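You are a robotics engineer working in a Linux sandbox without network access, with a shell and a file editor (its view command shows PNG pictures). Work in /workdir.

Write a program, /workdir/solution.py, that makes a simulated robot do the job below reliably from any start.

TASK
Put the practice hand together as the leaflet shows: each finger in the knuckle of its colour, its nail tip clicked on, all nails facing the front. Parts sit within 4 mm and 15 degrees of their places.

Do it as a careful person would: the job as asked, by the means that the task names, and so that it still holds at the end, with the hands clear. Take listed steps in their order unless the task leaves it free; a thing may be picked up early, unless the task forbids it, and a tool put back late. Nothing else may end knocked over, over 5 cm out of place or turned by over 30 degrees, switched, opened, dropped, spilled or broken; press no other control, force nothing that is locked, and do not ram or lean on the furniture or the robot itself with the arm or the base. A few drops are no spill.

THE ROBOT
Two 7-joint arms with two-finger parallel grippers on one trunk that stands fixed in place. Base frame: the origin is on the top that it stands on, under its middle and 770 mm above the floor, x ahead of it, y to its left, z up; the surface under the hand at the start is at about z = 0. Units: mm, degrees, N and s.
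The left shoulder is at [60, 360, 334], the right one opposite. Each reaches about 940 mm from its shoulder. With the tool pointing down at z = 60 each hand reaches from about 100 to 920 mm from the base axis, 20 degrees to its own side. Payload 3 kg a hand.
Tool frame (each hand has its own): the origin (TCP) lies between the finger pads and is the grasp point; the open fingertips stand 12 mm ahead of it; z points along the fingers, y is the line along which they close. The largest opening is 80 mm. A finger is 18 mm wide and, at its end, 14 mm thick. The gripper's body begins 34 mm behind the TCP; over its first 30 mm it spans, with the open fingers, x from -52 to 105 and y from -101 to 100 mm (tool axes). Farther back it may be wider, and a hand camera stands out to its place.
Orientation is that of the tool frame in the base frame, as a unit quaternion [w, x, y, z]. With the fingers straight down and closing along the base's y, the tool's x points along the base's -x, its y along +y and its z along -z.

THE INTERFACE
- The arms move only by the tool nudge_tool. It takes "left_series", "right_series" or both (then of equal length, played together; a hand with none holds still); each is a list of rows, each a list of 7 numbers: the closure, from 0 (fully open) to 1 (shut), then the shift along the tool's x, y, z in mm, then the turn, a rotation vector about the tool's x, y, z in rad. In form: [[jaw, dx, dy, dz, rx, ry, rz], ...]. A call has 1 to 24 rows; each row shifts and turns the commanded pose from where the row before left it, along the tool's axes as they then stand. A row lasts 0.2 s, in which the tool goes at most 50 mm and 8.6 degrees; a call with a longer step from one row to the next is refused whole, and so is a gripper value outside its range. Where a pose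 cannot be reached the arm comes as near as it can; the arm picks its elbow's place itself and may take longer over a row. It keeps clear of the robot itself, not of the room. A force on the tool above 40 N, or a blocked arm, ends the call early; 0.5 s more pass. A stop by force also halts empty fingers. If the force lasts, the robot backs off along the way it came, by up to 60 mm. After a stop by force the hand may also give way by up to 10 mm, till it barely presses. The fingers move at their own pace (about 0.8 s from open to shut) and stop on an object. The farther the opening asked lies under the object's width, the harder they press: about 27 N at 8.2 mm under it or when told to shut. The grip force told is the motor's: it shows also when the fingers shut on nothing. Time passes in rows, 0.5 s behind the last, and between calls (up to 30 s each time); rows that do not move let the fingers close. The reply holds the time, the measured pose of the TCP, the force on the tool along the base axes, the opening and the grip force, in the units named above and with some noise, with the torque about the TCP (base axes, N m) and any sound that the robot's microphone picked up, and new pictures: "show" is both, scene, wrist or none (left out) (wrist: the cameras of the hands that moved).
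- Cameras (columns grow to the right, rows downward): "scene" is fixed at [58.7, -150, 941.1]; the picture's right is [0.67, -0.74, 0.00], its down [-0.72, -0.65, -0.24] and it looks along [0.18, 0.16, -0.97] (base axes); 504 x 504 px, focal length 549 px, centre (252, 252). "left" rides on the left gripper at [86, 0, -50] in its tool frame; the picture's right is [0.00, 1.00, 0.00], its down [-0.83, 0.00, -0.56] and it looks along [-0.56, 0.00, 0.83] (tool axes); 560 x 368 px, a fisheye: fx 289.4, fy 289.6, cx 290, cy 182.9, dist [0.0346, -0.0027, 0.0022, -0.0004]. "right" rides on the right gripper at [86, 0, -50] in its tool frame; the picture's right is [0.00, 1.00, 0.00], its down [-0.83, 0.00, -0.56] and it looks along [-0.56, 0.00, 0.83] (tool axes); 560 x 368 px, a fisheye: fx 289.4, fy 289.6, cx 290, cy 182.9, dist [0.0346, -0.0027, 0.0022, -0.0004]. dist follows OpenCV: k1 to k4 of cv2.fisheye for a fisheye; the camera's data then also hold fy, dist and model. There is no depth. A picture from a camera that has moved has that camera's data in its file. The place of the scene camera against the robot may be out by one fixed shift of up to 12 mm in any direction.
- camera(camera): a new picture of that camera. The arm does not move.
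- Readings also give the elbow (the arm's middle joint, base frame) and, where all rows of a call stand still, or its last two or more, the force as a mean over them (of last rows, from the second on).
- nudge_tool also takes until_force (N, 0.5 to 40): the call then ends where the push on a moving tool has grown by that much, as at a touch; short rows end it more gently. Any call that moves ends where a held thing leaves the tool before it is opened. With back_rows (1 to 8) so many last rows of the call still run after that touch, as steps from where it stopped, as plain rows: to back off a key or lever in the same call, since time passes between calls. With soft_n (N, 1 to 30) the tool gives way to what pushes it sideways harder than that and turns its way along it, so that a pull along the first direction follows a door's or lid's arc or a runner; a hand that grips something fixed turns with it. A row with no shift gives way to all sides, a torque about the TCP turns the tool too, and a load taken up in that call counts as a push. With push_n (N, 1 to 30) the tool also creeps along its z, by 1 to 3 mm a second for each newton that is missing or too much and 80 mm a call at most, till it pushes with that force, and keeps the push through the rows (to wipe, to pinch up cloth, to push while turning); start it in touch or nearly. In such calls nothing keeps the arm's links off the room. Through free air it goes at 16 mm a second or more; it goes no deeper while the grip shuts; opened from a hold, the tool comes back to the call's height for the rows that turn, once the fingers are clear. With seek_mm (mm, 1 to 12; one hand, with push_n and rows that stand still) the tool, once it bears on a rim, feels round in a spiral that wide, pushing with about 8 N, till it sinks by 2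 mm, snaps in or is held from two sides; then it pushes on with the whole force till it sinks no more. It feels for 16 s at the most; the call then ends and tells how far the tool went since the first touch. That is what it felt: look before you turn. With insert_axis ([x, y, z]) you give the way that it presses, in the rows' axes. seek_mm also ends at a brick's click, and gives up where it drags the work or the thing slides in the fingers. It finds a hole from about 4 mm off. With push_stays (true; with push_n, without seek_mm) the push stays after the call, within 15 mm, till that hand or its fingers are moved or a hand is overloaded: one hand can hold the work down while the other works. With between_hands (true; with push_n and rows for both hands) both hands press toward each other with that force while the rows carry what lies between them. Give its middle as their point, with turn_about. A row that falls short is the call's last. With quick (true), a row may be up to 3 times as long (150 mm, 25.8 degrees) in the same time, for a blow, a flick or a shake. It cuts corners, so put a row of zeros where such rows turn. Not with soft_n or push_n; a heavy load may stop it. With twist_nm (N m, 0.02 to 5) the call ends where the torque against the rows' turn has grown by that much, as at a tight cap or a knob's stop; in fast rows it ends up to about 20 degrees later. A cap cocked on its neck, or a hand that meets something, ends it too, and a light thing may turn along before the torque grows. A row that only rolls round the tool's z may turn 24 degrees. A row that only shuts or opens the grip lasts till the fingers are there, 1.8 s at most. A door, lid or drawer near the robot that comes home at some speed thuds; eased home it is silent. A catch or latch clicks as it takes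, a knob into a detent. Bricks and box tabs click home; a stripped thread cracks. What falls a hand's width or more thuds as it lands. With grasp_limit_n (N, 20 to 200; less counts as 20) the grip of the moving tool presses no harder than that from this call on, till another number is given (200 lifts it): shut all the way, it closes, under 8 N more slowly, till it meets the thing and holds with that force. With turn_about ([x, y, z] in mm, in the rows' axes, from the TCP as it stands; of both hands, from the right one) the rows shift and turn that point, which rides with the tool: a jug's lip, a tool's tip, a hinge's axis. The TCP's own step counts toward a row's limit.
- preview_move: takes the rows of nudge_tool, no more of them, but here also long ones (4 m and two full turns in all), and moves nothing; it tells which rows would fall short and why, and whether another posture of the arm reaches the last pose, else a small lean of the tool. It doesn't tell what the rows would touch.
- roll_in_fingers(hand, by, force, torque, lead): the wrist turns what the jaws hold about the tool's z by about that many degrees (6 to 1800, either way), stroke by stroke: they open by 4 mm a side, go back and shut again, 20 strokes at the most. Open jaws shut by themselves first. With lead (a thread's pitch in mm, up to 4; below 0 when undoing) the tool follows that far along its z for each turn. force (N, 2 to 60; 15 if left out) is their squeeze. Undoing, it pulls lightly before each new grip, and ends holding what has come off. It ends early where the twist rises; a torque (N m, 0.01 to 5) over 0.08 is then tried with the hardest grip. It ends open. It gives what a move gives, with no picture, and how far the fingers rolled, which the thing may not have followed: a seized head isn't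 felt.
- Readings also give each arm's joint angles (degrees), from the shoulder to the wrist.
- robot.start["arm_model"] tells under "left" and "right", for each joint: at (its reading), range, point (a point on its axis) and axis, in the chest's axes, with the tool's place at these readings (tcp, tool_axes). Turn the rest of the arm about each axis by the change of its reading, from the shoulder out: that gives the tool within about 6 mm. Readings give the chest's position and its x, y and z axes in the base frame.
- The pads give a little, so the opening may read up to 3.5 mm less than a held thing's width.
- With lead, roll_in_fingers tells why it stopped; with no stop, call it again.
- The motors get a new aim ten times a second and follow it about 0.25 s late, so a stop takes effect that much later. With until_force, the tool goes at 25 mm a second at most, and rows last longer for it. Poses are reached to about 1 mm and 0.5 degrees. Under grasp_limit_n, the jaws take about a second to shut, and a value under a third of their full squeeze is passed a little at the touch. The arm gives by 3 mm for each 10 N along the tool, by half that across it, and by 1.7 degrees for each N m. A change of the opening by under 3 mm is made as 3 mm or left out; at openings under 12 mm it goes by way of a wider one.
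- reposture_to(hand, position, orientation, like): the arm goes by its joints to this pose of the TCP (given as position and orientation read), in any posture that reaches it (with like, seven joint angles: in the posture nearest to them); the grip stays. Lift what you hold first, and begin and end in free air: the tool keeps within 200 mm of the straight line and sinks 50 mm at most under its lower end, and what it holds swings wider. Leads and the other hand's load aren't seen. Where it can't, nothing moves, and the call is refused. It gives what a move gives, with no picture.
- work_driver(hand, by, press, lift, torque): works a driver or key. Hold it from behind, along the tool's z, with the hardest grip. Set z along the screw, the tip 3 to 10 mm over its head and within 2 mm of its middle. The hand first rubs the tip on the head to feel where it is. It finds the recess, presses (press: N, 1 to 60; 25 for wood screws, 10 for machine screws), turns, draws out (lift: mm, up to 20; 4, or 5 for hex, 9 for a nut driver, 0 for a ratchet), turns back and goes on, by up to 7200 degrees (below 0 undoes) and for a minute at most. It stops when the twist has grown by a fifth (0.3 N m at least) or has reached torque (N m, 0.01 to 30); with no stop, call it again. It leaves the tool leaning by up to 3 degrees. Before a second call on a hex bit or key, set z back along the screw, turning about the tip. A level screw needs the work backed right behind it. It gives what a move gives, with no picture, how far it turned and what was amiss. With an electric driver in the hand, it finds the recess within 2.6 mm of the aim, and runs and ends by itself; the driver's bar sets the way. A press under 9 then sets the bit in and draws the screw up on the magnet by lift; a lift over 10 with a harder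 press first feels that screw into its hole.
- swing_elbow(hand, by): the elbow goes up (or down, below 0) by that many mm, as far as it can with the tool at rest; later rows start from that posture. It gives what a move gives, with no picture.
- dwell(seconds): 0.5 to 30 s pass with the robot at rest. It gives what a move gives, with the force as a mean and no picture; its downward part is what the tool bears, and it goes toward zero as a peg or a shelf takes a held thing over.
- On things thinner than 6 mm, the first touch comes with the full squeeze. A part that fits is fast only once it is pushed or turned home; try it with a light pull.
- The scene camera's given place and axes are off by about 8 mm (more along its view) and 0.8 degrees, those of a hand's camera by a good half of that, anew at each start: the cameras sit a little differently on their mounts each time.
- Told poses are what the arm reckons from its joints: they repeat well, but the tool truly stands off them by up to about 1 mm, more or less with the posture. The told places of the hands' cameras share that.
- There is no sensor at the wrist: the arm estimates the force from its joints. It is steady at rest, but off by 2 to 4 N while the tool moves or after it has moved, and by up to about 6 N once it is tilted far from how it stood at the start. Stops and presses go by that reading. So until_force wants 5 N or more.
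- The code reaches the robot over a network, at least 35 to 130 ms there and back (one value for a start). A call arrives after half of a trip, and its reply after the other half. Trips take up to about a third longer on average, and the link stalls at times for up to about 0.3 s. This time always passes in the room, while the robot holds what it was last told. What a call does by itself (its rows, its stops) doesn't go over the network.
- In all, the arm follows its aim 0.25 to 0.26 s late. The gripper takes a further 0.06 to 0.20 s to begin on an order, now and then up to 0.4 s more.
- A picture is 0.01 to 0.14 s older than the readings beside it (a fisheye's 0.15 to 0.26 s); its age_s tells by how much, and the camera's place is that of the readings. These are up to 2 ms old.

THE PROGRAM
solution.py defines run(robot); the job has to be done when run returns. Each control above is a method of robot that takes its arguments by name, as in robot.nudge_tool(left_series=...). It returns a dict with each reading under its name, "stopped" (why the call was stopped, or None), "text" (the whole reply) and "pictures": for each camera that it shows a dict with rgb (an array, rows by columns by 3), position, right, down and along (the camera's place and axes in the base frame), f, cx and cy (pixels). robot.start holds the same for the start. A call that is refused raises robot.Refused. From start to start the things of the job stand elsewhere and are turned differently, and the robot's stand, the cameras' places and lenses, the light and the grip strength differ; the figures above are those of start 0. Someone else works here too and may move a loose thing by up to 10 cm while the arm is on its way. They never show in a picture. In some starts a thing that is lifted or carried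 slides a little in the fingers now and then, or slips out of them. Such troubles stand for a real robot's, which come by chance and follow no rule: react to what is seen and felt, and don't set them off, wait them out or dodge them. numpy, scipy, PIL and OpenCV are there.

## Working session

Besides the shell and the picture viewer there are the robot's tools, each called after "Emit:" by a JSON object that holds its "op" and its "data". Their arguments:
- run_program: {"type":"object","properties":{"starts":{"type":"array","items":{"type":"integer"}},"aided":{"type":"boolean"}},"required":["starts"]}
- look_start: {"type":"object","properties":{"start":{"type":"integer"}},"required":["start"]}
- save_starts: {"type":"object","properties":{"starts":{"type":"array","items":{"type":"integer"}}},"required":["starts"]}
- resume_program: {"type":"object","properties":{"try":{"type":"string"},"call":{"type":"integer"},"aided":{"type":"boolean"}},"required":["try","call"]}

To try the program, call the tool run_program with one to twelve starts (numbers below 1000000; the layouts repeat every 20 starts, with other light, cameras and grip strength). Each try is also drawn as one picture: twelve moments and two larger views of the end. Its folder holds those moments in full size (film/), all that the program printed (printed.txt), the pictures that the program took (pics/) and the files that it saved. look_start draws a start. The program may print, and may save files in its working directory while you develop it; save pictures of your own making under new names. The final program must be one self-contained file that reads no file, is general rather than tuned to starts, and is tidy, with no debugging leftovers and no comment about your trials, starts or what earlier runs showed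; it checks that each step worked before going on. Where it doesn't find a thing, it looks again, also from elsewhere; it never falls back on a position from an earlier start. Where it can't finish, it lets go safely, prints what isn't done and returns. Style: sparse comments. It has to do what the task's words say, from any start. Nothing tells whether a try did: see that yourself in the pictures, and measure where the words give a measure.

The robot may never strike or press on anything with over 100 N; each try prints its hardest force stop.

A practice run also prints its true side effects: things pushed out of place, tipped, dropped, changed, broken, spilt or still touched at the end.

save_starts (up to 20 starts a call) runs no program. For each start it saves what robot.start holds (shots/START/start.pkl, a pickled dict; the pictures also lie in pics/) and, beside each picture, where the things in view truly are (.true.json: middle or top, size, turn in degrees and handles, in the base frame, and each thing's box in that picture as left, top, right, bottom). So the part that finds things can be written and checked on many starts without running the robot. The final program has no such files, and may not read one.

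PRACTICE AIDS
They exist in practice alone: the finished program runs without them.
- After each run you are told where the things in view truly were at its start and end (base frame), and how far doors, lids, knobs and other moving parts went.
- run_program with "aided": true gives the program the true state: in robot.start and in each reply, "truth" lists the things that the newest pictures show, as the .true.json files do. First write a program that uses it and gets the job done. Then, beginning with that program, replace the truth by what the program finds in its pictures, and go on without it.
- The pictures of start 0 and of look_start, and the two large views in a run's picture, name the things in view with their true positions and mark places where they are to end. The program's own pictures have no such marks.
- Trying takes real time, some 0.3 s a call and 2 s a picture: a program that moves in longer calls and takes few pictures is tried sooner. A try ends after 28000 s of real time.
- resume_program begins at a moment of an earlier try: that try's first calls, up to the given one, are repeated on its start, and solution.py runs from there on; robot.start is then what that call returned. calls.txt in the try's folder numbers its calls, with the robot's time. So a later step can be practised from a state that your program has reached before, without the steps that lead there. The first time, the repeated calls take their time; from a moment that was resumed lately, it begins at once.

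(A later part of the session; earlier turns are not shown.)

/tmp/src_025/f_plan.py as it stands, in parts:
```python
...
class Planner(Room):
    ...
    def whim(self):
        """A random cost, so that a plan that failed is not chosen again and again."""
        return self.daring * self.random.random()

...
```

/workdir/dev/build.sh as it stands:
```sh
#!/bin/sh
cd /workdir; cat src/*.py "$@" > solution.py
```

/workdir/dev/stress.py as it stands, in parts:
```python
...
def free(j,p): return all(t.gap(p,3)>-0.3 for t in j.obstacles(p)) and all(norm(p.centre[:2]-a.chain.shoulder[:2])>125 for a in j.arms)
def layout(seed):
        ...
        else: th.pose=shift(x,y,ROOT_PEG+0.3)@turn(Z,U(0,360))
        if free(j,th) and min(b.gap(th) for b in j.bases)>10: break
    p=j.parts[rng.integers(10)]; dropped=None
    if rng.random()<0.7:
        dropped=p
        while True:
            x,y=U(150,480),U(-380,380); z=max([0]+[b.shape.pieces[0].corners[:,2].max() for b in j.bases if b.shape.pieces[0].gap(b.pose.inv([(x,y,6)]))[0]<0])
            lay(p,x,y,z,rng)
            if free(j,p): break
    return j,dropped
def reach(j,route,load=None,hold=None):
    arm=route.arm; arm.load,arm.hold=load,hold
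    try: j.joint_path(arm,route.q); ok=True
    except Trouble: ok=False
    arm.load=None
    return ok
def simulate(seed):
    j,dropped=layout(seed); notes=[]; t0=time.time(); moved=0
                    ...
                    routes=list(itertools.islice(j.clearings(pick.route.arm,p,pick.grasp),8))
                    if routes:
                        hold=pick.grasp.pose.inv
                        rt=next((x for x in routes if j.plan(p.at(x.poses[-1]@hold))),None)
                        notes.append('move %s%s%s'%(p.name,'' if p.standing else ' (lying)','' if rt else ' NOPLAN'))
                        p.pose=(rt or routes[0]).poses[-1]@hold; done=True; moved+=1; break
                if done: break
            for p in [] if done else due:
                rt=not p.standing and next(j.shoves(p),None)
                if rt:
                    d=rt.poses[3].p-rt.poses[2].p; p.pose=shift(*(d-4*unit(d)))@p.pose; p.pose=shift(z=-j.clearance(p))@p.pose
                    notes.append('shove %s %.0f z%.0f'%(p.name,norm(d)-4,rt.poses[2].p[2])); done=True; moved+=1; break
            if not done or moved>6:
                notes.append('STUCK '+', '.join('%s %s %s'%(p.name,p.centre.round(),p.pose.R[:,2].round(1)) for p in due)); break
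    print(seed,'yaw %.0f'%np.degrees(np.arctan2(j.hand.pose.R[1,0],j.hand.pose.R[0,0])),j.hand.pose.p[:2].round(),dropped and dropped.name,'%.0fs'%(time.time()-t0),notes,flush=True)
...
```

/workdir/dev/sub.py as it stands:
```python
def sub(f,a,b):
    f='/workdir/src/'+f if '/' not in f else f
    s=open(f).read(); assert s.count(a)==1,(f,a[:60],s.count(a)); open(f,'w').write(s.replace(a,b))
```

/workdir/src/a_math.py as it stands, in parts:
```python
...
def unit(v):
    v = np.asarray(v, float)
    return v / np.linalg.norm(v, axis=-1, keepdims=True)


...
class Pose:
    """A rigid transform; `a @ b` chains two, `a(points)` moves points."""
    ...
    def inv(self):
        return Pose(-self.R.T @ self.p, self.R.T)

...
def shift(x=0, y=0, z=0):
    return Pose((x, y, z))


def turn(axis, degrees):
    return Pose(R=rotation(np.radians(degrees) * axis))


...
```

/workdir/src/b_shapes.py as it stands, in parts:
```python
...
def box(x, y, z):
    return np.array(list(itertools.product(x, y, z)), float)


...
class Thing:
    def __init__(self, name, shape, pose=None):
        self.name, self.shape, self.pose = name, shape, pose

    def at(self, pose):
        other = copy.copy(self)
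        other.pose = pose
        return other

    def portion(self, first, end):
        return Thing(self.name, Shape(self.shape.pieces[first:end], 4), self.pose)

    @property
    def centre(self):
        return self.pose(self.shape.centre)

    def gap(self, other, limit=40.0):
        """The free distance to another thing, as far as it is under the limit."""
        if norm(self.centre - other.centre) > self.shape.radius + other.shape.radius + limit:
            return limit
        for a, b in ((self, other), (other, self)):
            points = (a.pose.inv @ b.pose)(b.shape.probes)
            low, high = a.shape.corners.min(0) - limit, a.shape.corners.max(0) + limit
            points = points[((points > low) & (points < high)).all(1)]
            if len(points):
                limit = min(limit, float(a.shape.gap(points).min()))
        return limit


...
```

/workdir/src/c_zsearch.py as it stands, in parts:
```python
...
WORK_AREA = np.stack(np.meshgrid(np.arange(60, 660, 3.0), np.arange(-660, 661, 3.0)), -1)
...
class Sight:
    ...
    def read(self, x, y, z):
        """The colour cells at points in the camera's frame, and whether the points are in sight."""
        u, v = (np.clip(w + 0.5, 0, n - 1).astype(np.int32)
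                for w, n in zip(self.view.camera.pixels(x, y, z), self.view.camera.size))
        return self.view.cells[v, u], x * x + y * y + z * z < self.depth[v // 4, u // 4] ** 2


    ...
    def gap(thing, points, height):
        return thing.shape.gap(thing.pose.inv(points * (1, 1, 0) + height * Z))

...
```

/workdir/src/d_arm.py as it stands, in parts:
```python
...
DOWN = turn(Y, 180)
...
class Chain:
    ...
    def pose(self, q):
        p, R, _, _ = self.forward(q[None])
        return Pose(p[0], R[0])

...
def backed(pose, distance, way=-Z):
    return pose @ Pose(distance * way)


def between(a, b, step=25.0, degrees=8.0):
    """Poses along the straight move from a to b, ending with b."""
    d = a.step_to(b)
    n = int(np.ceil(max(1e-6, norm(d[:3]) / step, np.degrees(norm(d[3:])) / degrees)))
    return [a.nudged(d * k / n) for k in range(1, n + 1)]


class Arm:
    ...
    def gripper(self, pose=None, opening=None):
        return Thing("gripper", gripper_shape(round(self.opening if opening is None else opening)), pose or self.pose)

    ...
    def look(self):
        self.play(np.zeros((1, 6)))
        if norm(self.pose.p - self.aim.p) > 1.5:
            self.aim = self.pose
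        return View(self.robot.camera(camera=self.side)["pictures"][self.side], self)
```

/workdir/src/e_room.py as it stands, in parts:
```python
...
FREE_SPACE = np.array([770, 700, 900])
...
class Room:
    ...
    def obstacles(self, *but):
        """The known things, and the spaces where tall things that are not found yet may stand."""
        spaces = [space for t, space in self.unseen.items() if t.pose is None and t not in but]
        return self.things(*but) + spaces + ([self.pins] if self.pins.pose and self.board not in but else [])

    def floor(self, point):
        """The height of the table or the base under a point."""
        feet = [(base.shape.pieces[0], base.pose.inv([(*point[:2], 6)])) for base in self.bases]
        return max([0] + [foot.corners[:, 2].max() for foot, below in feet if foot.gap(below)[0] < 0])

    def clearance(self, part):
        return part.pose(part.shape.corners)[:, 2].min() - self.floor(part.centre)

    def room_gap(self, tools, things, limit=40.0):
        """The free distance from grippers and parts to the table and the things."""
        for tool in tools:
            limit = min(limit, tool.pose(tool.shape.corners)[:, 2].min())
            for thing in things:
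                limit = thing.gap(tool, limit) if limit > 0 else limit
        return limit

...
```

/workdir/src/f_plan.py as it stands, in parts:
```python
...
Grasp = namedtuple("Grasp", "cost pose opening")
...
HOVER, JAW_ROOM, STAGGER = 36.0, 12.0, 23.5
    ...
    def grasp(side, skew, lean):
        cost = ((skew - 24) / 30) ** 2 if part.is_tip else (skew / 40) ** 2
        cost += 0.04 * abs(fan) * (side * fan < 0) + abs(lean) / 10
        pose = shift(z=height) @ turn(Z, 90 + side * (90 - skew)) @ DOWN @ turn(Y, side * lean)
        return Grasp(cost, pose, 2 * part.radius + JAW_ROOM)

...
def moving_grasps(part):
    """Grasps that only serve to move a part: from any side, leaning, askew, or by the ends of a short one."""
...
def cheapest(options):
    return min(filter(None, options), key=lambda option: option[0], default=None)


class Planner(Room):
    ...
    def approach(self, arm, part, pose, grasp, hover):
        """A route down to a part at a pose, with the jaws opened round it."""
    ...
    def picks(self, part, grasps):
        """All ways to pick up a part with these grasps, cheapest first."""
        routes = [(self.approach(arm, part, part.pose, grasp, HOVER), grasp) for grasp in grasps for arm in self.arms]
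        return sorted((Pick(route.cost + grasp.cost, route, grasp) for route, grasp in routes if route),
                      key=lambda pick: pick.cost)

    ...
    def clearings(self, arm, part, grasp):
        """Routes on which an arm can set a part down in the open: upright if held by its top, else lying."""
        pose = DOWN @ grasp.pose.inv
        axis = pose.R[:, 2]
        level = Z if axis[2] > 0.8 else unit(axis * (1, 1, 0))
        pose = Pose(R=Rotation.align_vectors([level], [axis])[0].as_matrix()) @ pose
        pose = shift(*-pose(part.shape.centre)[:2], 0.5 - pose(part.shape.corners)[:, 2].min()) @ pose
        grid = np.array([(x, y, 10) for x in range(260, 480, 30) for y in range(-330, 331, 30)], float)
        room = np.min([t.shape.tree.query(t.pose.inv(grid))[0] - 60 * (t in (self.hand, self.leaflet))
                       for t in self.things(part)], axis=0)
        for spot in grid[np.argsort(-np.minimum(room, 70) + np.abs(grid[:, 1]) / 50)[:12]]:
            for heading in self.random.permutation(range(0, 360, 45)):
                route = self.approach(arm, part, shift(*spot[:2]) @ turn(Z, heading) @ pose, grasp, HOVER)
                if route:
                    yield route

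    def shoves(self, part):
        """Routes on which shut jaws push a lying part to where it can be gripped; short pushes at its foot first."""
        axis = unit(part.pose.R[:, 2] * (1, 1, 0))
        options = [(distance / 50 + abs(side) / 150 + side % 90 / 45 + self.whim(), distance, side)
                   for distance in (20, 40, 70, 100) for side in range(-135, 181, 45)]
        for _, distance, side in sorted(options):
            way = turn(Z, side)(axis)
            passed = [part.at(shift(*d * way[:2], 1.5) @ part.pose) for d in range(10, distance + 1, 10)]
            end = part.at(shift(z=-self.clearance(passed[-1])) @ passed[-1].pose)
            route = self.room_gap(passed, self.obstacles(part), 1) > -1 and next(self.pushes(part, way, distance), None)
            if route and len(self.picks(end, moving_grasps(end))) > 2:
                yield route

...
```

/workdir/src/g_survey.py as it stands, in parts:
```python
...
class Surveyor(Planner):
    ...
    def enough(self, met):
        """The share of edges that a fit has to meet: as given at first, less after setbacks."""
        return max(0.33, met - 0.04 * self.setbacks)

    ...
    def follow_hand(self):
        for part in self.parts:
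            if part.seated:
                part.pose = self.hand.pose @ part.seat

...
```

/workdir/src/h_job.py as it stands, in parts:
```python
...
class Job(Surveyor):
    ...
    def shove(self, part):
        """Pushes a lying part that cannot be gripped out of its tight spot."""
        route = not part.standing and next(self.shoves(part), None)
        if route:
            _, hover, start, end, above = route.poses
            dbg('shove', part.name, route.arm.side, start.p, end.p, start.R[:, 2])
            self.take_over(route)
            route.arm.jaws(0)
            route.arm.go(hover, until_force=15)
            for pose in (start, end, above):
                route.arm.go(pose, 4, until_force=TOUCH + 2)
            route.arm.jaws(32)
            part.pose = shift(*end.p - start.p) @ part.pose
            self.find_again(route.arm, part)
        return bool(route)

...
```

```bash
cd /workdir; cat /tmp/s1.txt; grep -E "shove|fetch|set down|trouble|!|parts " runs/041_start64/log.txt | sed 's/  */ /g' | cut -c1-170
```

```text
5 hand [318.  22.] 6 block [291. 219.] -93 index finger
thumb finger [184. 336.  11.] [-0.81  0.59  0.  ] [('finger block', 25.4)]
2 16.95023488998413
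   -135 [0.99 0.15] None 24.6
   -90 [0.59 0.81] None 23.9
   -45 [-0.15  0.99] ('right', array([196., 296.,  16.])) 5.5
   0 [-0.81  0.59] ('right', array([219., 317.,  16.])) 0.8
   45 [-0.99 -0.15] ('right', array([223., 342.,  17.])) 2.0
   90 [-0.59 -0.81] ('right', array([204., 364.,  17.])) 4.1
   135 [ 0.15 -0.99] None 24.7
   180 [ 0.81 -0.59] None 8.1
24 hand [265.  -7.] 27 block [303. 232.] -88 thumb finger
thumb finger [218. 311.  11.] [ 0.4  -0.92  0.  ] [('finger block', 3.8)]
15 4.943393707275391
   -135 [-0.93  0.37] None 0.5
   -90 [-0.92 -0.4 ] ('right', array([242., 327.,  28.])) 0.6
   -45 [-0.37 -0.93] ('right', array([232., 347.,  16.])) 0.6
   0 [ 0.4  -0.92] None 8.2
   45 [ 0.93 -0.37] None 23.8
   90 [0.92 0.4 ] ('right', array([191., 299.,  28.])) 9.0
   135 [0.37 0.93] ('right', array([204., 277.,  16.])) 0.8
   180 [-0.4   0.92] None 0.2
23 hand [306.  10.] -134 block [281. 234.] -79 little nail tip
little nail tip [202.  -7.   9.] [-0.03 -1.    0.  ] [('practice hand', 3.3)]
2 1.2573883533477783
   -135 [-0.69  0.73] ('left', array([226., -32.,  28.])) 2.9
   -90 [-1.    0.03] None 1.3
   -45 [-0.73 -0.69] ('left', array([233.,  22.,  28.])) 2.0
   0 [-0.03 -1.  ] ('right', array([204.,  33.,  16.])) 0.8
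   45 [ 0.69 -0.73] ('left', array([173.,  17.,  14.])) 1.2
   90 [ 1.   -0.03] ('right', array([173.,  -6.,  25.])) 9.6
   135 [0.73 0.69] ('right', array([173., -28.,  14.])) 0.6
   180 [0.03 1.  ] ('left', array([196., -44.,  17.])) 0.4
c66 t1240 r567 parts 1 1 0
c66 t1240 r568 parts 0 1 0
c117 t1328 r616 parts 0 1 0
c164 t1396 r657 parts 0 1 0
c202 t1460 r700 parts 0 1 0
c251 t1537 r751 parts 1 1 1
c257 t1550 r762 parts 1 0 0
c257 t1550 r768 fetch middle nail tip left 3.62 False
c311 t1639 r826 !nudge_tool ['heard: snap']
c317 t1645 r832 fetch thumb nail tip right 5.76 False
c373 t1730 r891 !nudge_tool ['heard: snap']
```

```bash
cd /workdir/dev; cat > /tmp/p.py <<'EOF'
s=open('/workdir/src/f_plan.py').read()
a=s.index('    def shoves(')
s=s[:a]+'''    def plan_shove(self, part):
        """A route on which shut jaws push a lying part to where it can be gripped, if possible by its foot."""
        axis = unit(part.pose.R[:, 2] * (1, 1, 0))
        for side in sorted(range(-135, 181, 45), key=lambda side: abs(side) / 150 + side % 90 / 45 + self.whim()):
            way = turn(Z, side)(axis)
            for distance in (20, 40, 70, 100):
                passed = [part.at(shift(*d * way[:2], 1.5) @ part.pose) for d in range(10, distance + 1, 10)]
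                route = self.room_gap(passed, self.obstacles(part), 1) > -1 and self.push_route(part, way, distance)
                if not route:
                    break
                end = part.at(shift(z=-self.clearance(passed[-1])) @ passed[-1].pose)
                if self.picks(end, moving_grasps(end)[::5]):
                    return route

    def push_route(self, part, way, distance):
        """A route that pushes a part some distance one way: low, or sideways from over the edge of a base."""
        corners, across = part.pose(part.shape.corners), np.cross(Z, way)
        heights = [self.floor(part.centre) + 2]
        if abs(way @ part.pose.R[:, 2]) < 0.8:
            heights += [z for z in (13.5, 15.5) if heights[0] < z < corners[:, 2].max() - 2]
        for height, yaw, lean, quarter in itertools.product(heights, (0, 30, -30), (0, 15, -15, 30, -30), range(4)):
            axes = Pose(R=np.c_[way, across, Z]) @ turn(Z, 90 * quarter + yaw) @ DOWN @ turn(Y, lean)
            fingertips = axes(box((-9.5, 9.5), (-14.5, 14.5), (-8.5, 11.5)))
            behind = (way * ((corners @ way).min() - (fingertips @ way).max() - 4) + across * (across @ part.centre)
                      + Z * (height - fingertips[:, 2].min()))
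            for aside in (0, 5, -5):
                start, end = (Pose(behind + aside * across + d * way, axes.R) for d in (0, distance + 4))
                grippers = [self.arms[0].gripper(p, 0) for p in (start, *between(start, end, 15), backed(end, HOVER))]
                if self.room_gap(grippers, self.obstacles(part), 1) > 0.5:
                    downs = [self.approach(arm, part, start, Grasp(0, Pose(), 0), HOVER) for arm in self.arms]
                    route = cheapest(self.route(down.arm, [*down.poses, end, backed(end, HOVER)]) for down in downs if down)
                    if route:
                        return route
                    break
'''
open('/workdir/src/f_plan.py','w').write(s)
from sub import sub
sub('h_job.py','next(self.shoves(part), None)','self.plan_shove(part)')
sub('/workdir/dev/stress.py','next(j.shoves(p),None)','j.plan_shove(p)')
EOF
PYTHONPATH=. python3 /tmp/p.py
(timeout 570 python3 stress.py 5 > /tmp/s1.txt 2>&1 &) ; timeout 570 python3 stress.py 24,23,53 > /tmp/s2.txt 2>&1; cat /tmp/s1.txt /tmp/s2.txt
```

```text
5 yaw 6 [318.  22.] index finger 103s ['STUCK thumb finger [184. 336.  11.] [-0.8  0.6  0. ]']
24 yaw 27 [265.  -7.] thumb finger 46s ['shove thumb finger 20 z28', 'move thumb finger (lying)']
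23 yaw -134 [306.  10.] little nail tip 57s ['move middle nail tip', 'shove little nail tip 20 z16', 'shove little nail tip 20 z16', 'shove little nail tip 20 z16', 'shove little nail tip 20 z16', 'shove little nail tip 20 z16', 'shove little nail tip 20 z16', 'STUCK little nail tip [202.  -7.   8.] [-0. -1.  0.]']
53 yaw -61 [229.  16.] None 22s []
```

```bash
cd /workdir/dev; cat > t103.py <<'EOF'
from stress import *
for seed in map(int,sys.argv[1].split(',')):
    j,d=layout(seed)
    p=j.fingers[4] if seed!=23 else d
    for f in j.parts: f.seated=f is not p and (not f.is_tip or p.is_tip)
    j.follow_hand()
    print(seed,p.name,p.centre.round(),p.pose.R[:,2].round(2),[(t.name,round(t.gap(p),1)) for t in j.obstacles(p) if t.gap(p)<40])
    for pk in j.picks(p,moving_grasps(p))[:4]:
        g=pk.grasp; arm=pk.route.arm
        pose = DOWN @ g.pose.inv; axis = pose.R[:, 2]; level = Z if axis[2] > 0.8 else unit(axis * (1, 1, 0))
        pose = Pose(R=Rotation.align_vectors([level], [axis])[0].as_matrix()) @ pose
        gr=arm.gripper(pose@g.pose,g.opening)
        print('  ',arm.side,g.opening,g.pose.p,pk.route.poses[-1].R[:,2],'low part %.1f low jaws %.1f'%(pose(p.shape.corners)[:,2].min(),gr.pose(gr.shape.corners)[:,2].min()),bool(next(j.clearings(arm,p,g),None)))
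EOF
python3 t103.py 23,5
```

```text
23 little nail tip [202.  -7.   9.] [-0.03 -1.    0.  ] [('practice hand', 3.3)]
   right 42.6 [-3.3  -6.93 -4.89] [ 0.13 -0.24 -0.96] low part -15.7 low jaws -17.5 False
   right 42.6 [-3.3  -6.93 -4.89] [ 0.13 -0.24 -0.96] low part -15.7 low jaws -17.5 False
5 thumb finger [184. 336.  11.] [-0.81  0.59  0.  ] [('finger block', 25.4)]
   right 39.7 [-5.92  0.22 -5.53] [-0.38  0.15 -0.91] low part -16.5 low jaws -18.0 False
   right 47.2 [-6.02 -0.4  -5.27] [-0.4   0.04 -0.91] low part -16.6 low jaws -20.7 False
```

```bash
cd /workdir/dev; cat > /tmp/p.py <<'EOF'
from sub import sub
sub('f_plan.py','''        pose = Pose(R=Rotation.align_vectors([level], [axis])[0].as_matrix()) @ pose
        pose = shift(*-pose(part.shape.centre)[:2], 0.5 - pose(part.shape.corners)[:, 2].min()) @ pose
''','''        levelled = Pose(R=Rotation.align_vectors([level], [axis])[0].as_matrix()) @ pose
        for roll in (0, 12, -12, 24, -24, 36, -36):
            pose = turn(level, roll) @ levelled
            pose = shift(*-pose(part.shape.centre)[:2], 0.5 - pose(part.shape.corners)[:, 2].min()) @ pose
            if self.room_gap([arm.gripper(pose @ grasp.pose, grasp.opening)], []) > 1:
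                break
''')
EOF
PYTHONPATH=. python3 /tmp/p.py
python3 - <<'EOF'
s=open('stress.py').read()
s=s.replace('''            if free(j,p): break
    return j,dropped''','''            if free(j,p): break
        if seed>=100 and z==0 and rng.random()<0.5:
            b=min(j.bases,key=lambda b:b.shape.pieces[0].gap(b.pose.inv([p.centre*(1,1,0)+(0,0,6)]))[0]); old=p.pose
            for _ in range(200):
                k=rng.integers(4); half=b.shape.pieces[0].corners.max(0)[:2][[k%2,1-k%2]]
                p.pose=b.pose@turn(Z,90*k)@shift(half[0]+p.radius+U(0.5,3),U(-1,1)*half[1],p.radius+0.5)@turn(Z,rng.choice([90,270]))@turn(Y,90)@turn(Z,rng.choice([0,60,90,120,180,240,270,300]))@shift(z=-p.length/2)
                if free(j,p): dropped=p.at(p.pose); dropped.name+=' at edge of '+b.name; break
            else: p.pose=old
    return j,dropped''')
open('stress.py','w').write(s)
EOF
(nohup sh -c 'python3 stress.py 5,23; python3 stress.py 100 130' > /tmp/s1.txt 2>&1 &) ; (nohup python3 stress.py 130 162 > /tmp/s2.txt 2>&1 &); sleep 570; cat /tmp/s1.txt /tmp/s2.txt
```

```text
5 yaw 6 [318.  22.] index finger 55s ['move thumb finger (lying)', 'move middle nail tip']
23 yaw -134 [306.  10.] little nail tip 53s ['move middle nail tip', 'shove little nail tip 20 z16', 'shove little nail tip 20 z16', 'shove little nail tip 20 z16', 'shove little nail tip 20 z16', 'shove little nail tip 20 z16', 'shove little nail tip 20 z16', 'STUCK little nail tip [202.  -7.   8.] [-0. -1.  0.]']
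100 yaw -76 [322.   7.] thumb finger 22s []
101 yaw 103 [334. -10.] None 18s []
102 yaw 117 [246.   6.] None 31s ['move thumb finger (lying)']
103 yaw -114 [263. -20.] little nail tip 64s ['move middle nail tip', 'move little nail tip (lying)', 'move thumb nail tip (lying)']
104 yaw -102 [322.  14.] little nail tip at edge of nail tip board 44s ['move thumb finger (lying)', 'move middle nail tip', 'move little nail tip (lying)']
105 yaw 84 [260.   4.] middle nail tip 30s ['move thumb finger (lying)']
106 yaw -136 [338. -33.] little nail tip at edge of nail tip board 65s ['move thumb finger (lying)', 'move middle nail tip', 'move little nail tip (lying)', 'move thumb nail tip (lying)']
107 yaw 1 [301.  -2.] index nail tip at edge of nail tip board 32s []
108 yaw -138 [324.  10.] middle nail tip 18s []
109 yaw 90 [289.  25.] index nail tip at edge of practice hand 64s ['move thumb finger', 'move thumb nail tip (lying)', 'shove index nail tip 100 z17', 'move index nail tip (lying)']
110 yaw 77 [332.   1.] little finger at edge of nail tip board 29s ['move little finger (lying)', 'move middle nail tip']
111 yaw 2 [245. -24.] None 20s []
130 yaw -70 [279. -30.] little nail tip at edge of nail tip board 36s ['move middle nail tip', 'shove little nail tip 20 z27', 'move little nail tip (lying)']
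131 yaw 12 [300.   7.] index finger 58s ['move index finger (lying)']
132 yaw 88 [244.  22.] None 20s []
133 yaw -50 [337.   1.] index finger 25s []
134 yaw 16 [336.   0.] little nail tip at edge of nail tip board 57s ['move middle nail tip (lying)', 'move little nail tip (lying)', 'move thumb nail tip (lying)']
135 yaw 144 [289. -16.] middle finger at edge of finger block 31s ['move middle finger (lying)']
136 yaw -138 [242. -31.] little finger at edge of nail tip board 23s ['move little finger (lying)']
137 yaw -26 [324. -16.] little finger 21s []
138 yaw 22 [292.  21.] little nail tip 31s ['move little nail tip (lying)']
139 yaw -129 [275.   6.] index finger 18s []
140 yaw 75 [303.   9.] index nail tip 28s ['move index nail tip (lying)']
141 yaw -179 [310.  36.] ring finger 47s ['move ring finger (lying)', 'move middle nail tip (lying)']
142 yaw 53 [230. -28.] middle finger 41s ['move middle finger (lying)', 'move middle nail tip', 'move thumb nail tip']
143 yaw 2 [274.  34.] None 60s ['move middle nail tip', 'move thumb nail tip', 'move little nail tip (lying)']
144 yaw 5 [245. -23.] ring nail tip 21s []
145 yaw 133 [295. -17.] middle nail tip at edge of finger block 15s ['STUCK middle nail tip [238. 331.  10.] [1.  0.1 0. ]']
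146 yaw -27 [318.  -9.] ring finger 17s []
```

```bash
cd /workdir/dev; cat > t103.py <<'EOF'
from stress import *
for seed in map(int,sys.argv[1].split(',')):
    j,d=layout(seed)
    p=[x for x in j.parts if d.name.startswith(x.name)][0]
    for f in j.parts: f.seated=f is not p and (not f.is_tip or p.is_tip)
    j.follow_hand()
    print(seed,p.name,p.centre.round(),p.pose.R[:,2].round(2),[(t.name,round(t.gap(p),1)) for t in j.obstacles(p) if t.gap(p)<40], j.block.pose.p)
    for rnd in range(3):
      for pk in j.picks(p,moving_grasps(p))[:4]:
        g=pk.grasp; arm=pk.route.arm
        print('  ',arm.side,g.opening,g.pose.p,pk.route.poses[-1].R[:,2],bool(next(j.clearings(arm,p,g),None)))
      axis=unit(p.pose.R[:,2]*(1,1,0))
      for side in range(-135,181,45):
        way=turn(Z,side)(axis)
        print('  ',side,way[:2],['%.0f %s'%(j.room_gap([p.at(shift(*dd*way[:2],1.5)@p.pose)],j.obstacles(p),5),bool(j.push_route(p,way,dd))) for dd in (20,40)])
      rt=j.plan_shove(p)
      if not rt: break
      dd=rt.poses[3].p-rt.poses[2].p; p.pose=shift(*(dd-4*unit(dd)))@p.pose; p.pose=shift(z=-j.clearance(p))@p.pose; print('shoved',p.centre)
EOF
timeout 560 python3 t103.py 145,23
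```

```text
145 middle nail tip [238. 331.  10.] [1.   0.09 0.  ] [('finger block', 2.3)] [286.52 239.14   0.  ]
   -135 [-0.64 -0.77] ['-10 True', '-5 True']
   -90 [ 0.09 -1.  ] ['-10 True', '-10 False']
   -45 [ 0.77 -0.64] ['-10 True', '-10 False']
   0 [1.   0.09] ['2 False', '2 False']
   45 [0.64 0.77] ['2 False', '2 False']
   90 [-0.09  1.  ] ['2 False', '2 False']
   135 [-0.77  0.64] ['2 False', '2 False']
   180 [-1.   -0.09] ['2 False', '2 False']
23 little nail tip [202.  -7.   9.] [-0.03 -1.    0.  ] [('practice hand', 3.3)] [281.25 233.68   0.  ]
   right 42.6 [-3.3  -6.93 -4.89] [ 0.13 -0.24 -0.96] False
   right 42.6 [-3.3  -6.93 -4.89] [ 0.13 -0.24 -0.96] False
   -135 [-0.69  0.73] ['2 True', '2 True']
   -90 [-1.    0.03] ['2 False', '2 False']
   -45 [-0.73 -0.69] ['2 True', '2 True']
   0 [-0.03 -1.  ] ['2 True', '2 True']
   45 [ 0.69 -0.73] ['-6 True', '-7 False']
   90 [ 1.   -0.03] ['-7 False', '-7 False']
   135 [0.73 0.69] ['-2 True', '-3 False']
   180 [0.03 1.  ] ['2 True', '2 True']
shoved [201.91 -27.05   8.33]
   left 42.6 [-3.3  -6.93 15.54] [ 0.14  0.23 -0.96] False
   left 35.1 [-3.74 -6.64 25.74] [ 0.08  0.26 -0.96] False
   left 35.1 [-3.74 -6.64 32.4 ] [ 0.08  0.26 -0.96] False
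   left 42.6 [-3.3  -6.93 25.53] [ 0.14  0.23 -0.96] False
   -135 [-0.69  0.73] ['2 True', '2 True']
   -90 [-1.    0.03] ['2 True', '2 False']
   -45 [-0.73 -0.69] ['2 False', '2 False']
   0 [-0.03 -1.  ] ['2 False', '2 False']
   45 [ 0.69 -0.73] ['2 True', '2 False']
   90 [ 1.   -0.03] ['-7 True', '-7 False']
   135 [0.73 0.69] ['-6 True', '-7 True']
   180 [0.03 1.  ] ['2 True', '2 True']
shoved [202.49  -7.06   8.33]
   right 42.6 [-3.3  -6.93 -4.89] [ 0.13 -0.24 -0.96] False
   right 42.6 [-3.3  -6.93 -4.89] [ 0.13 -0.24 -0.96] False
   -135 [-0.69  0.73] ['2 True', '2 True']
   -90 [-1.    0.03] ['2 False', '2 False']
   -45 [-0.73 -0.69] ['2 True', '2 True']
   0 [-0.03 -1.  ] ['2 True', '2 True']
   45 [ 0.69 -0.73] ['-7 True', '-7 False']
   90 [ 1.   -0.03] ['-7 False', '-7 False']
   135 [0.73 0.69] ['-2 True', '-3 False']
   180 [0.03 1.  ] ['2 True', '2 True']
shoved [201.91 -27.05   8.33]
```

```bash
cd /workdir/dev; cat > /tmp/p.py <<'EOF'
from sub import sub
s=open('/workdir/src/f_plan.py').read()
a=s.index('        pose = DOWN @ grasp.pose.inv\n'); b=s.index('        grid = np.array([(x, y, 10)')
s=s[:a]+'''        def drop(pose):
            return max(0, part.at(pose).lowest - arm.gripper(pose @ grasp.pose, grasp.opening).lowest + 1)

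        held = DOWN @ grasp.pose.inv
        level = Z if held.R[2, 2] > 0.8 else unit(held.R[:, 2] * (1, 1, 0))
        held = Pose(R=Rotation.align_vectors([level], [held.R[:, 2]])[0].as_matrix()) @ held
        pose = min((turn(level, roll) @ held for roll in sorted(range(-32, 33, 8), key=abs)), key=drop)
        pose = shift(*-pose(part.shape.centre)[:2], 0.5 + drop(pose) - part.at(pose).lowest) @ pose
'''+s[b:]
open('/workdir/src/f_plan.py','w').write(s)
sub('b_shapes.py','''    def gap(self, other, limit=40.0):''','''    @property
    def lowest(self):
        return self.pose(self.shape.corners)[:, 2].min()

    def gap(self, other, limit=40.0):''')
sub('e_room.py','return part.pose(part.shape.corners)[:, 2].min() - self.floor','return part.lowest - self.floor')
sub('e_room.py','min(limit, tool.pose(tool.shape.corners)[:, 2].min())','min(limit, tool.lowest)')
EOF
PYTHONPATH=. python3 /tmp/p.py; timeout 400 python3 stress.py 23; tail -n +15 /tmp/s1.txt | cut -c1-230; tail -n +18 /tmp/s2.txt | cut -c1-230
```

```text
23 yaw -134 [306.  10.] little nail tip 47s ['move middle nail tip', 'move little nail tip (lying)']
112 yaw 108 [241.  25.] index nail tip 27s ['move thumb finger (lying)']
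113 yaw -128 [236. -25.] None 28s ['move little finger']
114 yaw -24 [310. -26.] None 29s []
115 yaw 16 [307.   7.] middle finger at edge of nail tip board 33s ['move middle finger (lying)']
116 yaw 165 [247.  27.] None 27s []
117 yaw 37 [326. -25.] index nail tip at edge of nail tip board 70s ['move thumb finger', 'move middle nail tip (lying)', 'move index nail tip (lying)']
147 yaw 48 [339.  20.] index nail tip at edge of finger block 28s ['move middle nail tip', 'move index nail tip (lying)']
148 yaw 86 [299.   4.] middle finger 20s []
149 yaw -100 [237. -17.] index nail tip at edge of finger block 32s ['move index nail tip (lying)']
150 yaw 102 [229.  31.] thumb nail tip 87s ['move little nail tip', 'move thumb nail tip (lying)']
151 yaw 75 [283. -10.] thumb nail tip at edge of nail tip board 31s ['move thumb nail tip (lying)']
152 yaw -162 [252. -17.] ring finger 41s ['shove ring finger 20 z31', 'move ring finger (lying)']
```

```bash
cd /workdir; pkill -f stress.py; sleep 1; pkill -f stress.py
cat > dev/e31.py <<'EOF'
_axial = axial_grasps
def axial_grasps(part, height):
    return [g for g in _axial(part, height) if part.digit.name != 'thumb' or g.pose.R[2, 2] > -0.99]
EOF
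sh dev/build.sh dev/dbg.py dev/e31.py
```

```text
(no output)
```

Emit:
{"op": "run_program", "data": {"starts": [80,84,95,97,83,86]}}

```text
start 80: the program ran to its end; ended at 725 s after 477 calls; force stops 0; side effects: none; picture: runs/042_start80/film.png
truly, at the start (base frame, mm): practice hand middle [256.0, 20.0, 66.0], turned -91.0 degrees; practice thumb middle [354.0, 272.0, 29.0], turned -91.0 degrees; practice index finger middle [329.0, 164.0, 40.0], turned -123.0 degrees; practice middle finger middle [284.0, 260.0, 45.0], turned -95.0 degrees; practice ring finger middle [341.0, 218.0, 42.0], turned -78.0 degrees; practice little finger middle [272.0, 205.0, 34.0], turned -113.0 degrees; red nail tip middle [249.0, -212.0, 31.0], turned -118.0 degrees; yellow nail tip middle [287.0, -240.0, 20.0], turned 167.0 degrees; green nail tip middle [245.0, -278.0, 21.0], turned -127.0 degrees; blue nail tip middle [318.0, -201.0, 31.0], turned -111.0 degrees; purple nail tip middle [293.0, -308.0, 31.0], turned -89.0 degrees; practice hand leaflet middle [597.0, -126.0, 133.0], turned -103.0 degrees; nail tip board middle [277.0, -248.0, 9.0], turned -103.0 degrees; finger block middle [312.0, 225.0, 10.0], turned -103.0 degrees
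truly, at the end (base frame, mm): practice hand middle [256.0, 20.0, 66.0], turned -92.0 degrees; practice thumb middle [258.0, 90.0, 98.0], turned -92.0 degrees; practice index finger middle [257.0, 58.0, 147.0], turned -92.0 degrees; practice middle finger middle [256.0, 31.0, 156.0], turned -90.0 degrees; practice ring finger middle [256.0, 4.0, 150.0], turned -92.0 degrees; practice little finger middle [255.0, -22.0, 133.0], turned -91.0 degrees; red nail tip middle [258.0, 110.0, 125.0], turned -87.0 degrees; yellow nail tip middle [257.0, 64.0, 192.0], turned -95.0 degrees; green nail tip middle [256.0, 31.0, 206.0], turned -93.0 degrees; blue nail tip middle [255.0, 0.0, 197.0], turned -90.0 degrees; purple nail tip middle [255.0, -31.0, 170.0], turned -91.0 degrees
the practice hand is complete

start 84: the program ran to its end; ended at 828 s after 532 calls; force stops 0; side effects: none; picture: runs/042_start84/film.png
truly, at the start (base frame, mm): practice hand middle [335.0, 29.0, 66.0], turned -117.0 degrees; practice thumb middle [392.0, 302.0, 10.0], turned -83.0 degrees; practice index finger middle [317.0, 182.0, 40.0], turned -103.0 degrees; practice middle finger middle [243.0, 256.0, 45.0], turned -75.0 degrees; practice ring finger middle [311.0, 236.0, 42.0], turned -58.0 degrees; practice little finger middle [250.0, 200.0, 34.0], turned -93.0 degrees; red nail tip middle [228.0, -239.0, 31.0], turned -91.0 degrees; yellow nail tip middle [298.0, -250.0, 31.0], turned -66.0 degrees; green nail tip middle [253.0, -283.0, 21.0], turned -106.0 degrees; blue nail tip middle [284.0, -197.0, 31.0], turned -84.0 degrees; purple nail tip middle [311.0, -304.0, 31.0], turned -62.0 degrees; practice hand leaflet middle [616.0, -79.0, 133.0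], turned -100.0 degrees; nail tip board middle [269.0, -257.0, 9.0], turned -76.0 degrees; hair roller middle [350.0, -754.0, 133.0], turned -180.0 degrees; hair roller middle [300.0, -754.0, 133.0], turned -180.0 degrees
truly, at the end (base frame, mm): practice hand middle [335.0, 29.0, 66.0], turned -117.0 degrees; practice thumb middle [367.0, 92.0, 98.0], turned -117.0 degrees; practice index finger middle [352.0, 64.0, 147.0], turned -118.0 degrees; practice middle finger middle [340.0, 39.0, 156.0], turned -117.0 degrees; practice ring finger middle [327.0, 15.0, 150.0], turned -116.0 degrees; practice little finger middle [315.0, -9.0, 133.0], turned -117.0 degrees; red nail tip middle [376.0, 110.0, 125.0], turned -118.0 degrees; yellow nail tip middle [355.0, 69.0, 192.0], turned -117.0 degrees; green nail tip middle [339.0, 39.0, 206.0], turned -119.0 degrees; blue nail tip middle [325.0, 12.0, 197.0], turned -115.0 degrees; purple nail tip middle [309.0, -19.0, 170.0], turned -115.0 degrees
the practice hand is complete

start 95: the program ran to its end; ended at 1017 s after 637 calls; force stops 0; side effects: none; picture: runs/042_start95/film.png
truly, at the start (base frame, mm): practice hand middle [266.0, -24.0, 66.0], turned -101.0 degrees; practice thumb middle [319.0, 289.0, 29.0], turned -84.0 degrees; practice index finger middle [309.0, 179.0, 40.0], turned -116.0 degrees; practice middle finger middle [252.0, 268.0, 45.0], turned -88.0 degrees; practice ring finger middle [314.0, 234.0, 42.0], turned -71.0 degrees; practice little finger middle [247.0, 213.0, 34.0], turned -106.0 degrees; red nail tip middle [241.0, -198.0, 21.0], turned -123.0 degrees; yellow nail tip middle [314.0, -240.0, 31.0], turned -73.0 degrees; green nail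 tip middle [253.0, -276.0, 31.0], turned -61.0 degrees; blue nail tip middle [288.0, -122.0, 8.0], turned 90.0 degrees; purple nail tip middle [338.0, -302.0, 20.0], turned 41.0 degrees; practice hand leaflet middle [620.0, -84.0, 133.0], turned -103.0 degrees; nail tip board middle [285.0, -244.0, 9.0], turned -83.0 degrees; finger block middle [284.0, 237.0, 10.0], turned -96.0 degrees
truly, at the end (base frame, mm): practice hand middle [266.0, -24.0, 66.0], turned -101.0 degrees; practice thumb middle [280.0, 45.0, 98.0], turned -102.0 degrees; practice index finger middle [273.0, 14.0, 147.0], turned -100.0 degrees; practice middle finger middle [268.0, -13.0, 156.0], turned -102.0 degrees; practice ring finger middle [262.0, -40.0, 150.0], turned -101.0 degrees; practice little finger middle [257.0, -65.0, 133.0], turned -102.0 degrees; red nail tip middle [284.0, 64.0, 125.0], turned -99.0 degrees; yellow nail tip middle [274.0, 19.0, 192.0], turned -100.0 degrees; green nail tip middle [268.0, -13.0, 206.0], turned -101.0 degrees; blue nail tip middle [261.0, -44.0, 197.0], turned -104.0 degrees; purple nail tip middle [255.0, -74.0, 170.0], turned -98.0 degrees
the thumb nail tip is not as it was
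the practice hand is complete

start 97: the program ran to its end; ended at 893 s after 563 calls; force stops 0; side effects: none; picture: runs/042_start97/film.png
truly, at the start (base frame, mm): practice hand middle [277.0, 11.0, 66.0], turned -77.0 degrees; practice thumb middle [172.0, 297.0, 10.0], turned -98.0 degrees; practice index finger middle [327.0, 167.0, 40.0], turned -109.0 degrees; practice middle finger middle [260.0, 249.0, 45.0], turned -81.0 degrees; practice ring finger middle [326.0, 222.0, 42.0], turned -64.0 degrees; practice little finger middle [261.0, 193.0, 34.0], turned -99.0 degrees; red nail tip middle [223.0, -211.0, 21.0], turned 160.0 degrees; yellow nail tip middle [294.0, -235.0, 20.0], turned 110.0 degrees; green nail tip middle [239.0, -273.0, 31.0], turned -72.0 degrees; blue nail tip middle [310.0, -195.0, 31.0], turned -102.0 degrees; purple nail tip middle [302.0, -305.0, 31.0], turned -80.0 degrees; practice hand leaflet middle [650.0, -88.0, 133.0], turned -82.0 degrees; nail tip board middle [276.0, -248.0, 9.0], turned -94.0 degrees
truly, at the end (base frame, mm): practice hand middle [277.0, 11.0, 66.0], turned -77.0 degrees; practice thumb middle [261.0, 79.0, 98.0], turned -77.0 degrees; practice index finger middle [268.0, 48.0, 147.0], turned -77.0 degrees; practice middle finger middle [274.0, 22.0, 156.0], turned -76.0 degrees; practice ring finger middle [280.0, -5.0, 150.0], turned -77.0 degrees; practice little finger middle [287.0, -31.0, 133.0], turned -77.0 degrees; red nail tip middle [256.0, 99.0, 125.0], turned -79.0 degrees; yellow nail tip middle [266.0, 54.0, 192.0], turned -78.0 degrees; green nail tip middle [274.0, 22.0, 206.0], turned -77.0 degrees; blue nail tip middle [281.0, -9.0, 197.0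], turned -77.0 degrees; purple nail tip middle [289.0, -42.0, 170.0], turned -77.0 degrees
the practice hand is complete

start 83: the program ran to its end; ended at 848 s after 533 calls; force stops 0; side effects: none; picture: runs/042_start83/film.png
truly, at the start (base frame, mm): practice hand middle [243.0, 23.0, 66.0], turned -126.0 degrees; practice thumb middle [364.0, 286.0, 29.0], turned -96.0 degrees; practice index finger middle [329.0, 182.0, 40.0], turned -128.0 degrees; practice ring finger middle [346.0, 234.0, 42.0], turned -83.0 degrees; practice little finger middle [276.0, 228.0, 34.0], turned -118.0 degrees; red nail tip middle [236.0, -219.0, 31.0], turned -110.0 degrees; yellow nail tip middle [298.0, -253.0, 31.0], turned -85.0 degrees; green nail tip middle [231.0, -275.0, 31.0], turned -73.0 degrees; blue nail tip middle [280.0, -206.0, 20.0], turned -79.0 degrees; purple nail tip middle [293.0, -308.0, 31.0], turned -81.0 degrees; practice hand leaflet middle [615.0, -128.0, 133.0], turned -83.0 degrees; nail tip board middle [269.0, -251.0, 9.0], turned -95.0 degrees; finger block middle [318.0, 243.0, 10.0], turned -108.0 degrees
truly, at the end (base frame, mm): practice hand middle [243.0, 23.0, 66.0], turned -126.0 degrees; practice thumb middle [284.0, 80.0, 98.0], turned -126.0 degrees; practice index finger middle [266.0, 55.0, 147.0], turned -126.0 degrees; practice middle finger middle [250.0, 32.0, 156.0], turned -125.0 degrees; practice ring finger middle [235.0, 10.0, 150.0], turned -125.0 degrees; practice little finger middle [219.0, -11.0, 133.0], turned -126.0 degrees; red nail tip middle [296.0, 97.0, 125.0], turned -124.0 degrees; yellow nail tip middle [269.0, 59.0, 191.0], turned -124.0 degrees; green nail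 tip middle [250.0, 32.0, 206.0], turned -126.0 degrees; blue nail tip middle [232.0, 7.0, 197.0], turned -128.0 degrees; purple nail tip middle [213.0, -18.0, 170.0], turned -123.0 degrees
the ring nail tip is not as it was
the practice hand is complete

start 86: the program ran to its end; ended at 767 s after 505 calls; force stops 0; side effects: none; picture: runs/042_start86/film.png
truly, at the start (base frame, mm): practice hand middle [260.0, -4.0, 66.0], turned -175.0 degrees; practice thumb middle [379.0, 227.0, 10.0], turned -89.0 degrees; practice index finger middle [305.0, 180.0, 40.0], turned -111.0 degrees; practice middle finger middle [242.0, 264.0, 45.0], turned -83.0 degrees; practice ring finger middle [306.0, 235.0, 42.0], turned -66.0 degrees; practice little finger middle [241.0, 208.0, 34.0], turned -101.0 degrees; red nail tip middle [255.0, -217.0, 31.0], turned -105.0 degrees; yellow nail tip middle [320.0, -246.0, 31.0], turned -80.0 degrees; green nail tip middle [240.0, -265.0, 21.0], turned -31.0 degrees; blue nail tip middle [320.0, -191.0, 31.0], turned -98.0 degrees; purple nail tip middle [303.0, -296.0, 20.0], turned 19.0 degrees; practice hand leaflet middle [601.0, -86.0, 133.0], turned -108.0 degrees; nail tip board middle [290.0, -246.0, 9.0], turned -90.0 degrees
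truly, at the end (base frame, mm): practice hand middle [260.0, -4.0, 66.0], turned -175.0 degrees; practice thumb middle [330.0, 2.0, 98.0], turned -175.0 degrees; practice index finger middle [298.0, -1.0, 147.0], turned -176.0 degrees; practice middle finger middle [271.0, -3.0, 156.0], turned -176.0 degrees; practice ring finger middle [244.0, -6.0, 150.0], turned -175.0 degrees; practice little finger middle [219.0, -8.0, 133.0], turned -175.0 degrees; red nail tip middle [350.0, 4.0, 125.0], turned -174.0 degrees; yellow nail tip middle [304.0, 0.0, 192.0], turned -172.0 degrees; green nail tip middle [271.0, -3.0, 206.0], turned -172.0 degrees; blue nail tip middle [240.0, -6.0, 197.0], turned -173.0 degrees; purple nail tip middle [209.0, -8.0, 170.0], turned -178.0 degrees
the practice hand is complete
```

```bash
cd /workdir; for s in 95 83; do grep -B3 -A0 "trouble" runs/042_start$s/log.txt | sed 's/  */ /g' | cut -c1-140; n=$(grep trouble runs/042_start$s/log.txt | sed 's/.*the \(.*\) is not.*/\1/'); grep "^     $n" runs/042_start$s/log.txt; done; cat dev/sum.py; for s in 80 84 95 97 83 86; do echo $s $(grep -c " down " runs/042_start$s/log.txt) $(grep " down " runs/042_start$s/log.txt | grep -c False); done
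```

```text
c392 t597 r561 swung [ 0. 0. -1. 0. 0. -0. -0.]
c395 t598 r564 shares thumb nail tip 0.90 0.78
c398 t609 r571 fit#84 thumb nail tip 0.44 [ 0.57 0.35 -0.32 0.64 -0.02 1.02]
c398 t609 r571 trouble#85 the thumb nail tip is not as it was @ assemble:1621 step:1647 fetch:1666
     thumb nail tip [ 241.  -198.2   22.4] z-0.01 yaw-121
     thumb nail tip [ 266.7 -213.8   22.8] z-0.01 yaw-122
c384 t594 r567 swung [-3. 0. 3. -0. -1. 0. 1.]
c387 t596 r570 shares ring nail tip 0.85 0.94
c390 t606 r579 fit#94 ring nail tip 0.26 [-0.4 0.16 -0.72 0.1 0.11 1.51]
c390 t606 r579 trouble#95 the ring nail tip is not as it was @ assemble:1621 step:1647 fetch:1666
     ring nail tip [ 279.9 -206.4   21.4] z-0.00 yaw-74 
     ring nail tip [ 259.1 -266.2   21.6] z0.03 yaw-56 
import sys,glob,re
for d in sorted(sum((glob.glob(f'/workdir/runs/{a}*') for a in sys.argv[1:]),[])):
    try: L=open(d+'/log.txt').read().split('\n')
    except Exception: print(d,'no log'); continue
    print('==',d.split('/')[-1], [l for l in L if l][-1][:40], 'surveys',sum(' survey#' in l for l in L),'downs',sum(' down ' in l and 'set down' not in l for l in L),'seated',sum(' seated#' in l for l in L))
    for l in L:
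        if 'trouble' in l or 'set down' in l or ('  !' in l and 'heard: snap' not in l) or ' loose ' in l: print('   ',l[:260])
80 10 0
84 11 0
95 11 0
97 11 0
83 11 1
86 10 0
```

```bash
cd /workdir; grep -v "  step\|shares\|^     \|confirm\|  swing\|  swung" runs/038_start63/log.txt | sed -n '/fetch thumb nail tip/,$p' | sed 's/ r[0-9]* / /; s/  */ /g; s/practice hand/H/; s/thumb nail tip/TT/; s/thumb finger/TF/' | grep -v "base#[0-9]* H" | cut -c1-120 | head -64
```

```text
c313 t504 fetch TT left 3.18 True
c320 t518 fit#70 TT 0.73 [-0.09 0.08 -0.23 0.05 -0.05 -4.06]
c324 t525 grip -0.40 [-0.41 0.4 1.07] [-0.4 -0.2 0.9]
c328 t529 load#71 TT 0.61 [ 0.06 0.55 0.55 -0.03 -0.16 1.23]
c332 t533 loose 0.49 0.65
c332 t533 load#72 TT 0.65 [0. 0. 0. 0. 0. 0.]
c332 t533 base#74 TF 0.71 [ 0.44 0. -0.01 -0.65 0.29 -0.16]
c335 t541 load#75 TT 0.70 [-0.11 -0.09 0.03 0.05 0.2 2.23]
c335 t541 base#77 TF 0.67 [-0.83 0.29 -0.07 -0.34 -0.14 0.07]
c338 t544 load#78 TT 0.73 [-0.11 -0.03 0.01 0.06 0.18 5.17]
c338 t544 base#80 TF 0.66 [-0.87 0.25 0.23 -0.6 -0.73 0.75]
c344 t550 load#81 TT 0.76 [-0. -0.01 0.04 0.11 -0. 15.53]
c344 t550 down 6.92 [ 0.29 -0.62 6.86 0.12 -0.05 -0.01] [0.2 1.1 0.5] False
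c347 t552 load#82 TT 0.76 [-0. -0.01 0.04 0.08 0.09 14.29]
c347 t552 base#84 TF 0.72 [-0.75 -0.14 0.05 0.17 -0.46 0.44]
c353 t558 load#85 TT 0.72 [-0.03 -0.16 0.22 0.19 -0.14 14.54]
c353 t558 down 7.67 [-0.53 -0.92 7.43 0.23 0.16 0.09] [ 0.2 -0.2 -0.3] False
c356 t561 load#86 TT 0.74 [ 0.01 -0.13 0.16 0.21 -0.09 11.84]
c356 t561 base#88 TF 0.73 [-0.64 -0.01 0.03 -0.19 0.07 0.75]
c362 t567 load#89 TT 0.74 [ 0.16 -0.06 0.09 0.11 -0.2 13.48]
c362 t567 down 6.79 [-0.31 -0.42 6.85 0.22 0. -0.12] [0.2 0.1 1. ] False
c365 t569 load#90 TT 0.74 [ 0.15 -0.02 0.08 0.13 -0.22 14.7 ]
c365 t569 base#92 TF 0.72 [-0.62 0.16 0.01 -0.16 -0.11 0.24]
c371 t575 load#93 TT 0.71 [ 0.13 0.03 0.12 0.1 -0.19 17.31]
c371 t575 down 7.71 [-0.19 -1.01 7.61 0.01 0.01 0.33] [-0.8 2.1 0.9] False
c374 t578 load#94 TT 0.72 [ 0.14 0.04 0.13 0.13 -0.13 18.41]
c374 t578 base#96 TF 0.71 [-0.63 0.21 -0.01 -0.24 0.12 0.05]
c380 t583 load#97 TT 0.67 [ 0.08 -0.05 0.24 0.13 -0.09 20.99]
c380 t583 down 7.71 [-0.14 -0.93 7.55 0.06 -0.18 -0.13] [-0.5 1.2 0.9] False
c383 t586 load#98 TT 0.69 [ 0.07 -0.06 0.25 0.2 -0.03 11.55]
c383 t586 base#100 TF 0.69 [-0.69 0.03 -0.03 0.14 -0.07 0.76]
c389 t592 load#101 TT 0.65 [ 0.13 -0.13 0.25 0.17 -0.16 13.75]
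c389 t592 down 7.87 [ 0.25 -0.17 7.87 0.22 0.03 0.29] [-0.6 0.2 -0.2] False
c392 t594 load#102 TT 0.64 [ 0.11 -0.11 0.29 0.17 -0.15 15.89]
c392 t594 base#104 TF 0.75 [-0.82 -0.13 -0.04 -0.06 -0.08 -0.08]
c398 t600 load#105 TT 0.64 [ 0.11 -0.06 0.37 0.08 -0.15 14.49]
c398 t600 down 7.57 [-0.52 -1.03 7.43 0.12 -0. 0.24] [-1.6 4. 3.2] False
c401 t602 load#106 TT 0.61 [ 0.11 -0.08 0.38 0.11 -0.12 13.06]
c401 t602 base#108 TF 0.75 [-0.63 0.44 0.01 -0.4 0.13 1.18]
c407 t608 load#109 TT 0.62 [ 0.13 -0.21 0.37 0.15 -0.13 12.7 ]
c407 t608 down 7.41 [ 0.06 -0.38 7.4 0.23 -0.13 -0.17] [-0.7 0.8 0.5] False
c410 t611 load#110 TT 0.65 [ 0.12 -0.16 0.42 0.19 -0.13 13.16]
c410 t611 base#112 TF 0.75 [-0.69 -0.14 0.07 -0.11 0.11 0.65]
c416 t617 load#113 TT 0.59 [ 0.25 -0.18 0.18 0.06 -0.25 10.95]
c416 t617 down 6.47 [-0.44 -0.52 6.69 0.01 0.02 -0.13] [0.8 0.8 0.2] False
c419 t619 load#114 TT 0.58 [ 0.19 -0.21 0.19 0.04 -0.24 9.84]
c419 t619 base#116 TF 0.71 [-0.78 0.26 -0.01 -0.37 -0.44 -0.15]
c425 t626 load#117 TT 0.59 [ 0.15 -0.13 0.24 0.18 -0.18 10.84]
c425 t626 down 7.63 [-1.17 -0.78 7.52 0.15 -0.16 0.13] [-0.1 2.8 3.6] False
c426 t627 trouble#118 the TT does not go in @ assemble:1555 step:1571 insert:1704
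c452 t665 bases ['nail tip board', 'finger block', 'H']
c452 t665 either way [np.float32(25118.691), np.float32(-11544.869)]
c452 t665 bases met 0.78
c462 t686 calibrated 0.88 [array([-3.01, -2.73, 3.59, -0.71, -0.14, -0.07]), array([ 1.35, 2.49, 6.39, 0.54, -0.01, -0.3
c462 t686 survey#119 
c468 t699 load#120 TT 0.61 [ 0.19 -0.09 0.34 0.01 -0.23 12.74]
c468 t699 base#122 TF 0.74 [-0.52 0.03 -0.01 -0.49 -0.64 0.06]
c471 t706 load#123 TT 0.65 [ 0.14 -0.16 0.47 0.12 -0.19 12.96]
c471 t706 base#125 TF 0.68 [-0.66 0.06 0.29 -0.55 -0.35 0.01]
c474 t708 load#126 TT 0.63 [ 0.15 -0.17 0.48 0.14 -0.19 13. ]
c474 t708 base#128 TF 0.71 [-0.57 0.08 0.44 -0.45 0.07 0.69]
c480 t714 load#129 TT 0.61 [ 0.25 -0.22 0.55 0.08 -0.22 12.4 ]
c480 t714 down 7.72 [ 0.09 -0.87 7.61 -0.14 0.01 0.23] [0.4 2.6 1.4] False
c483 t717 load#130 TT 0.58 [ 0.24 -0.19 0.56 0.09 -0.24 12.9 ]
```

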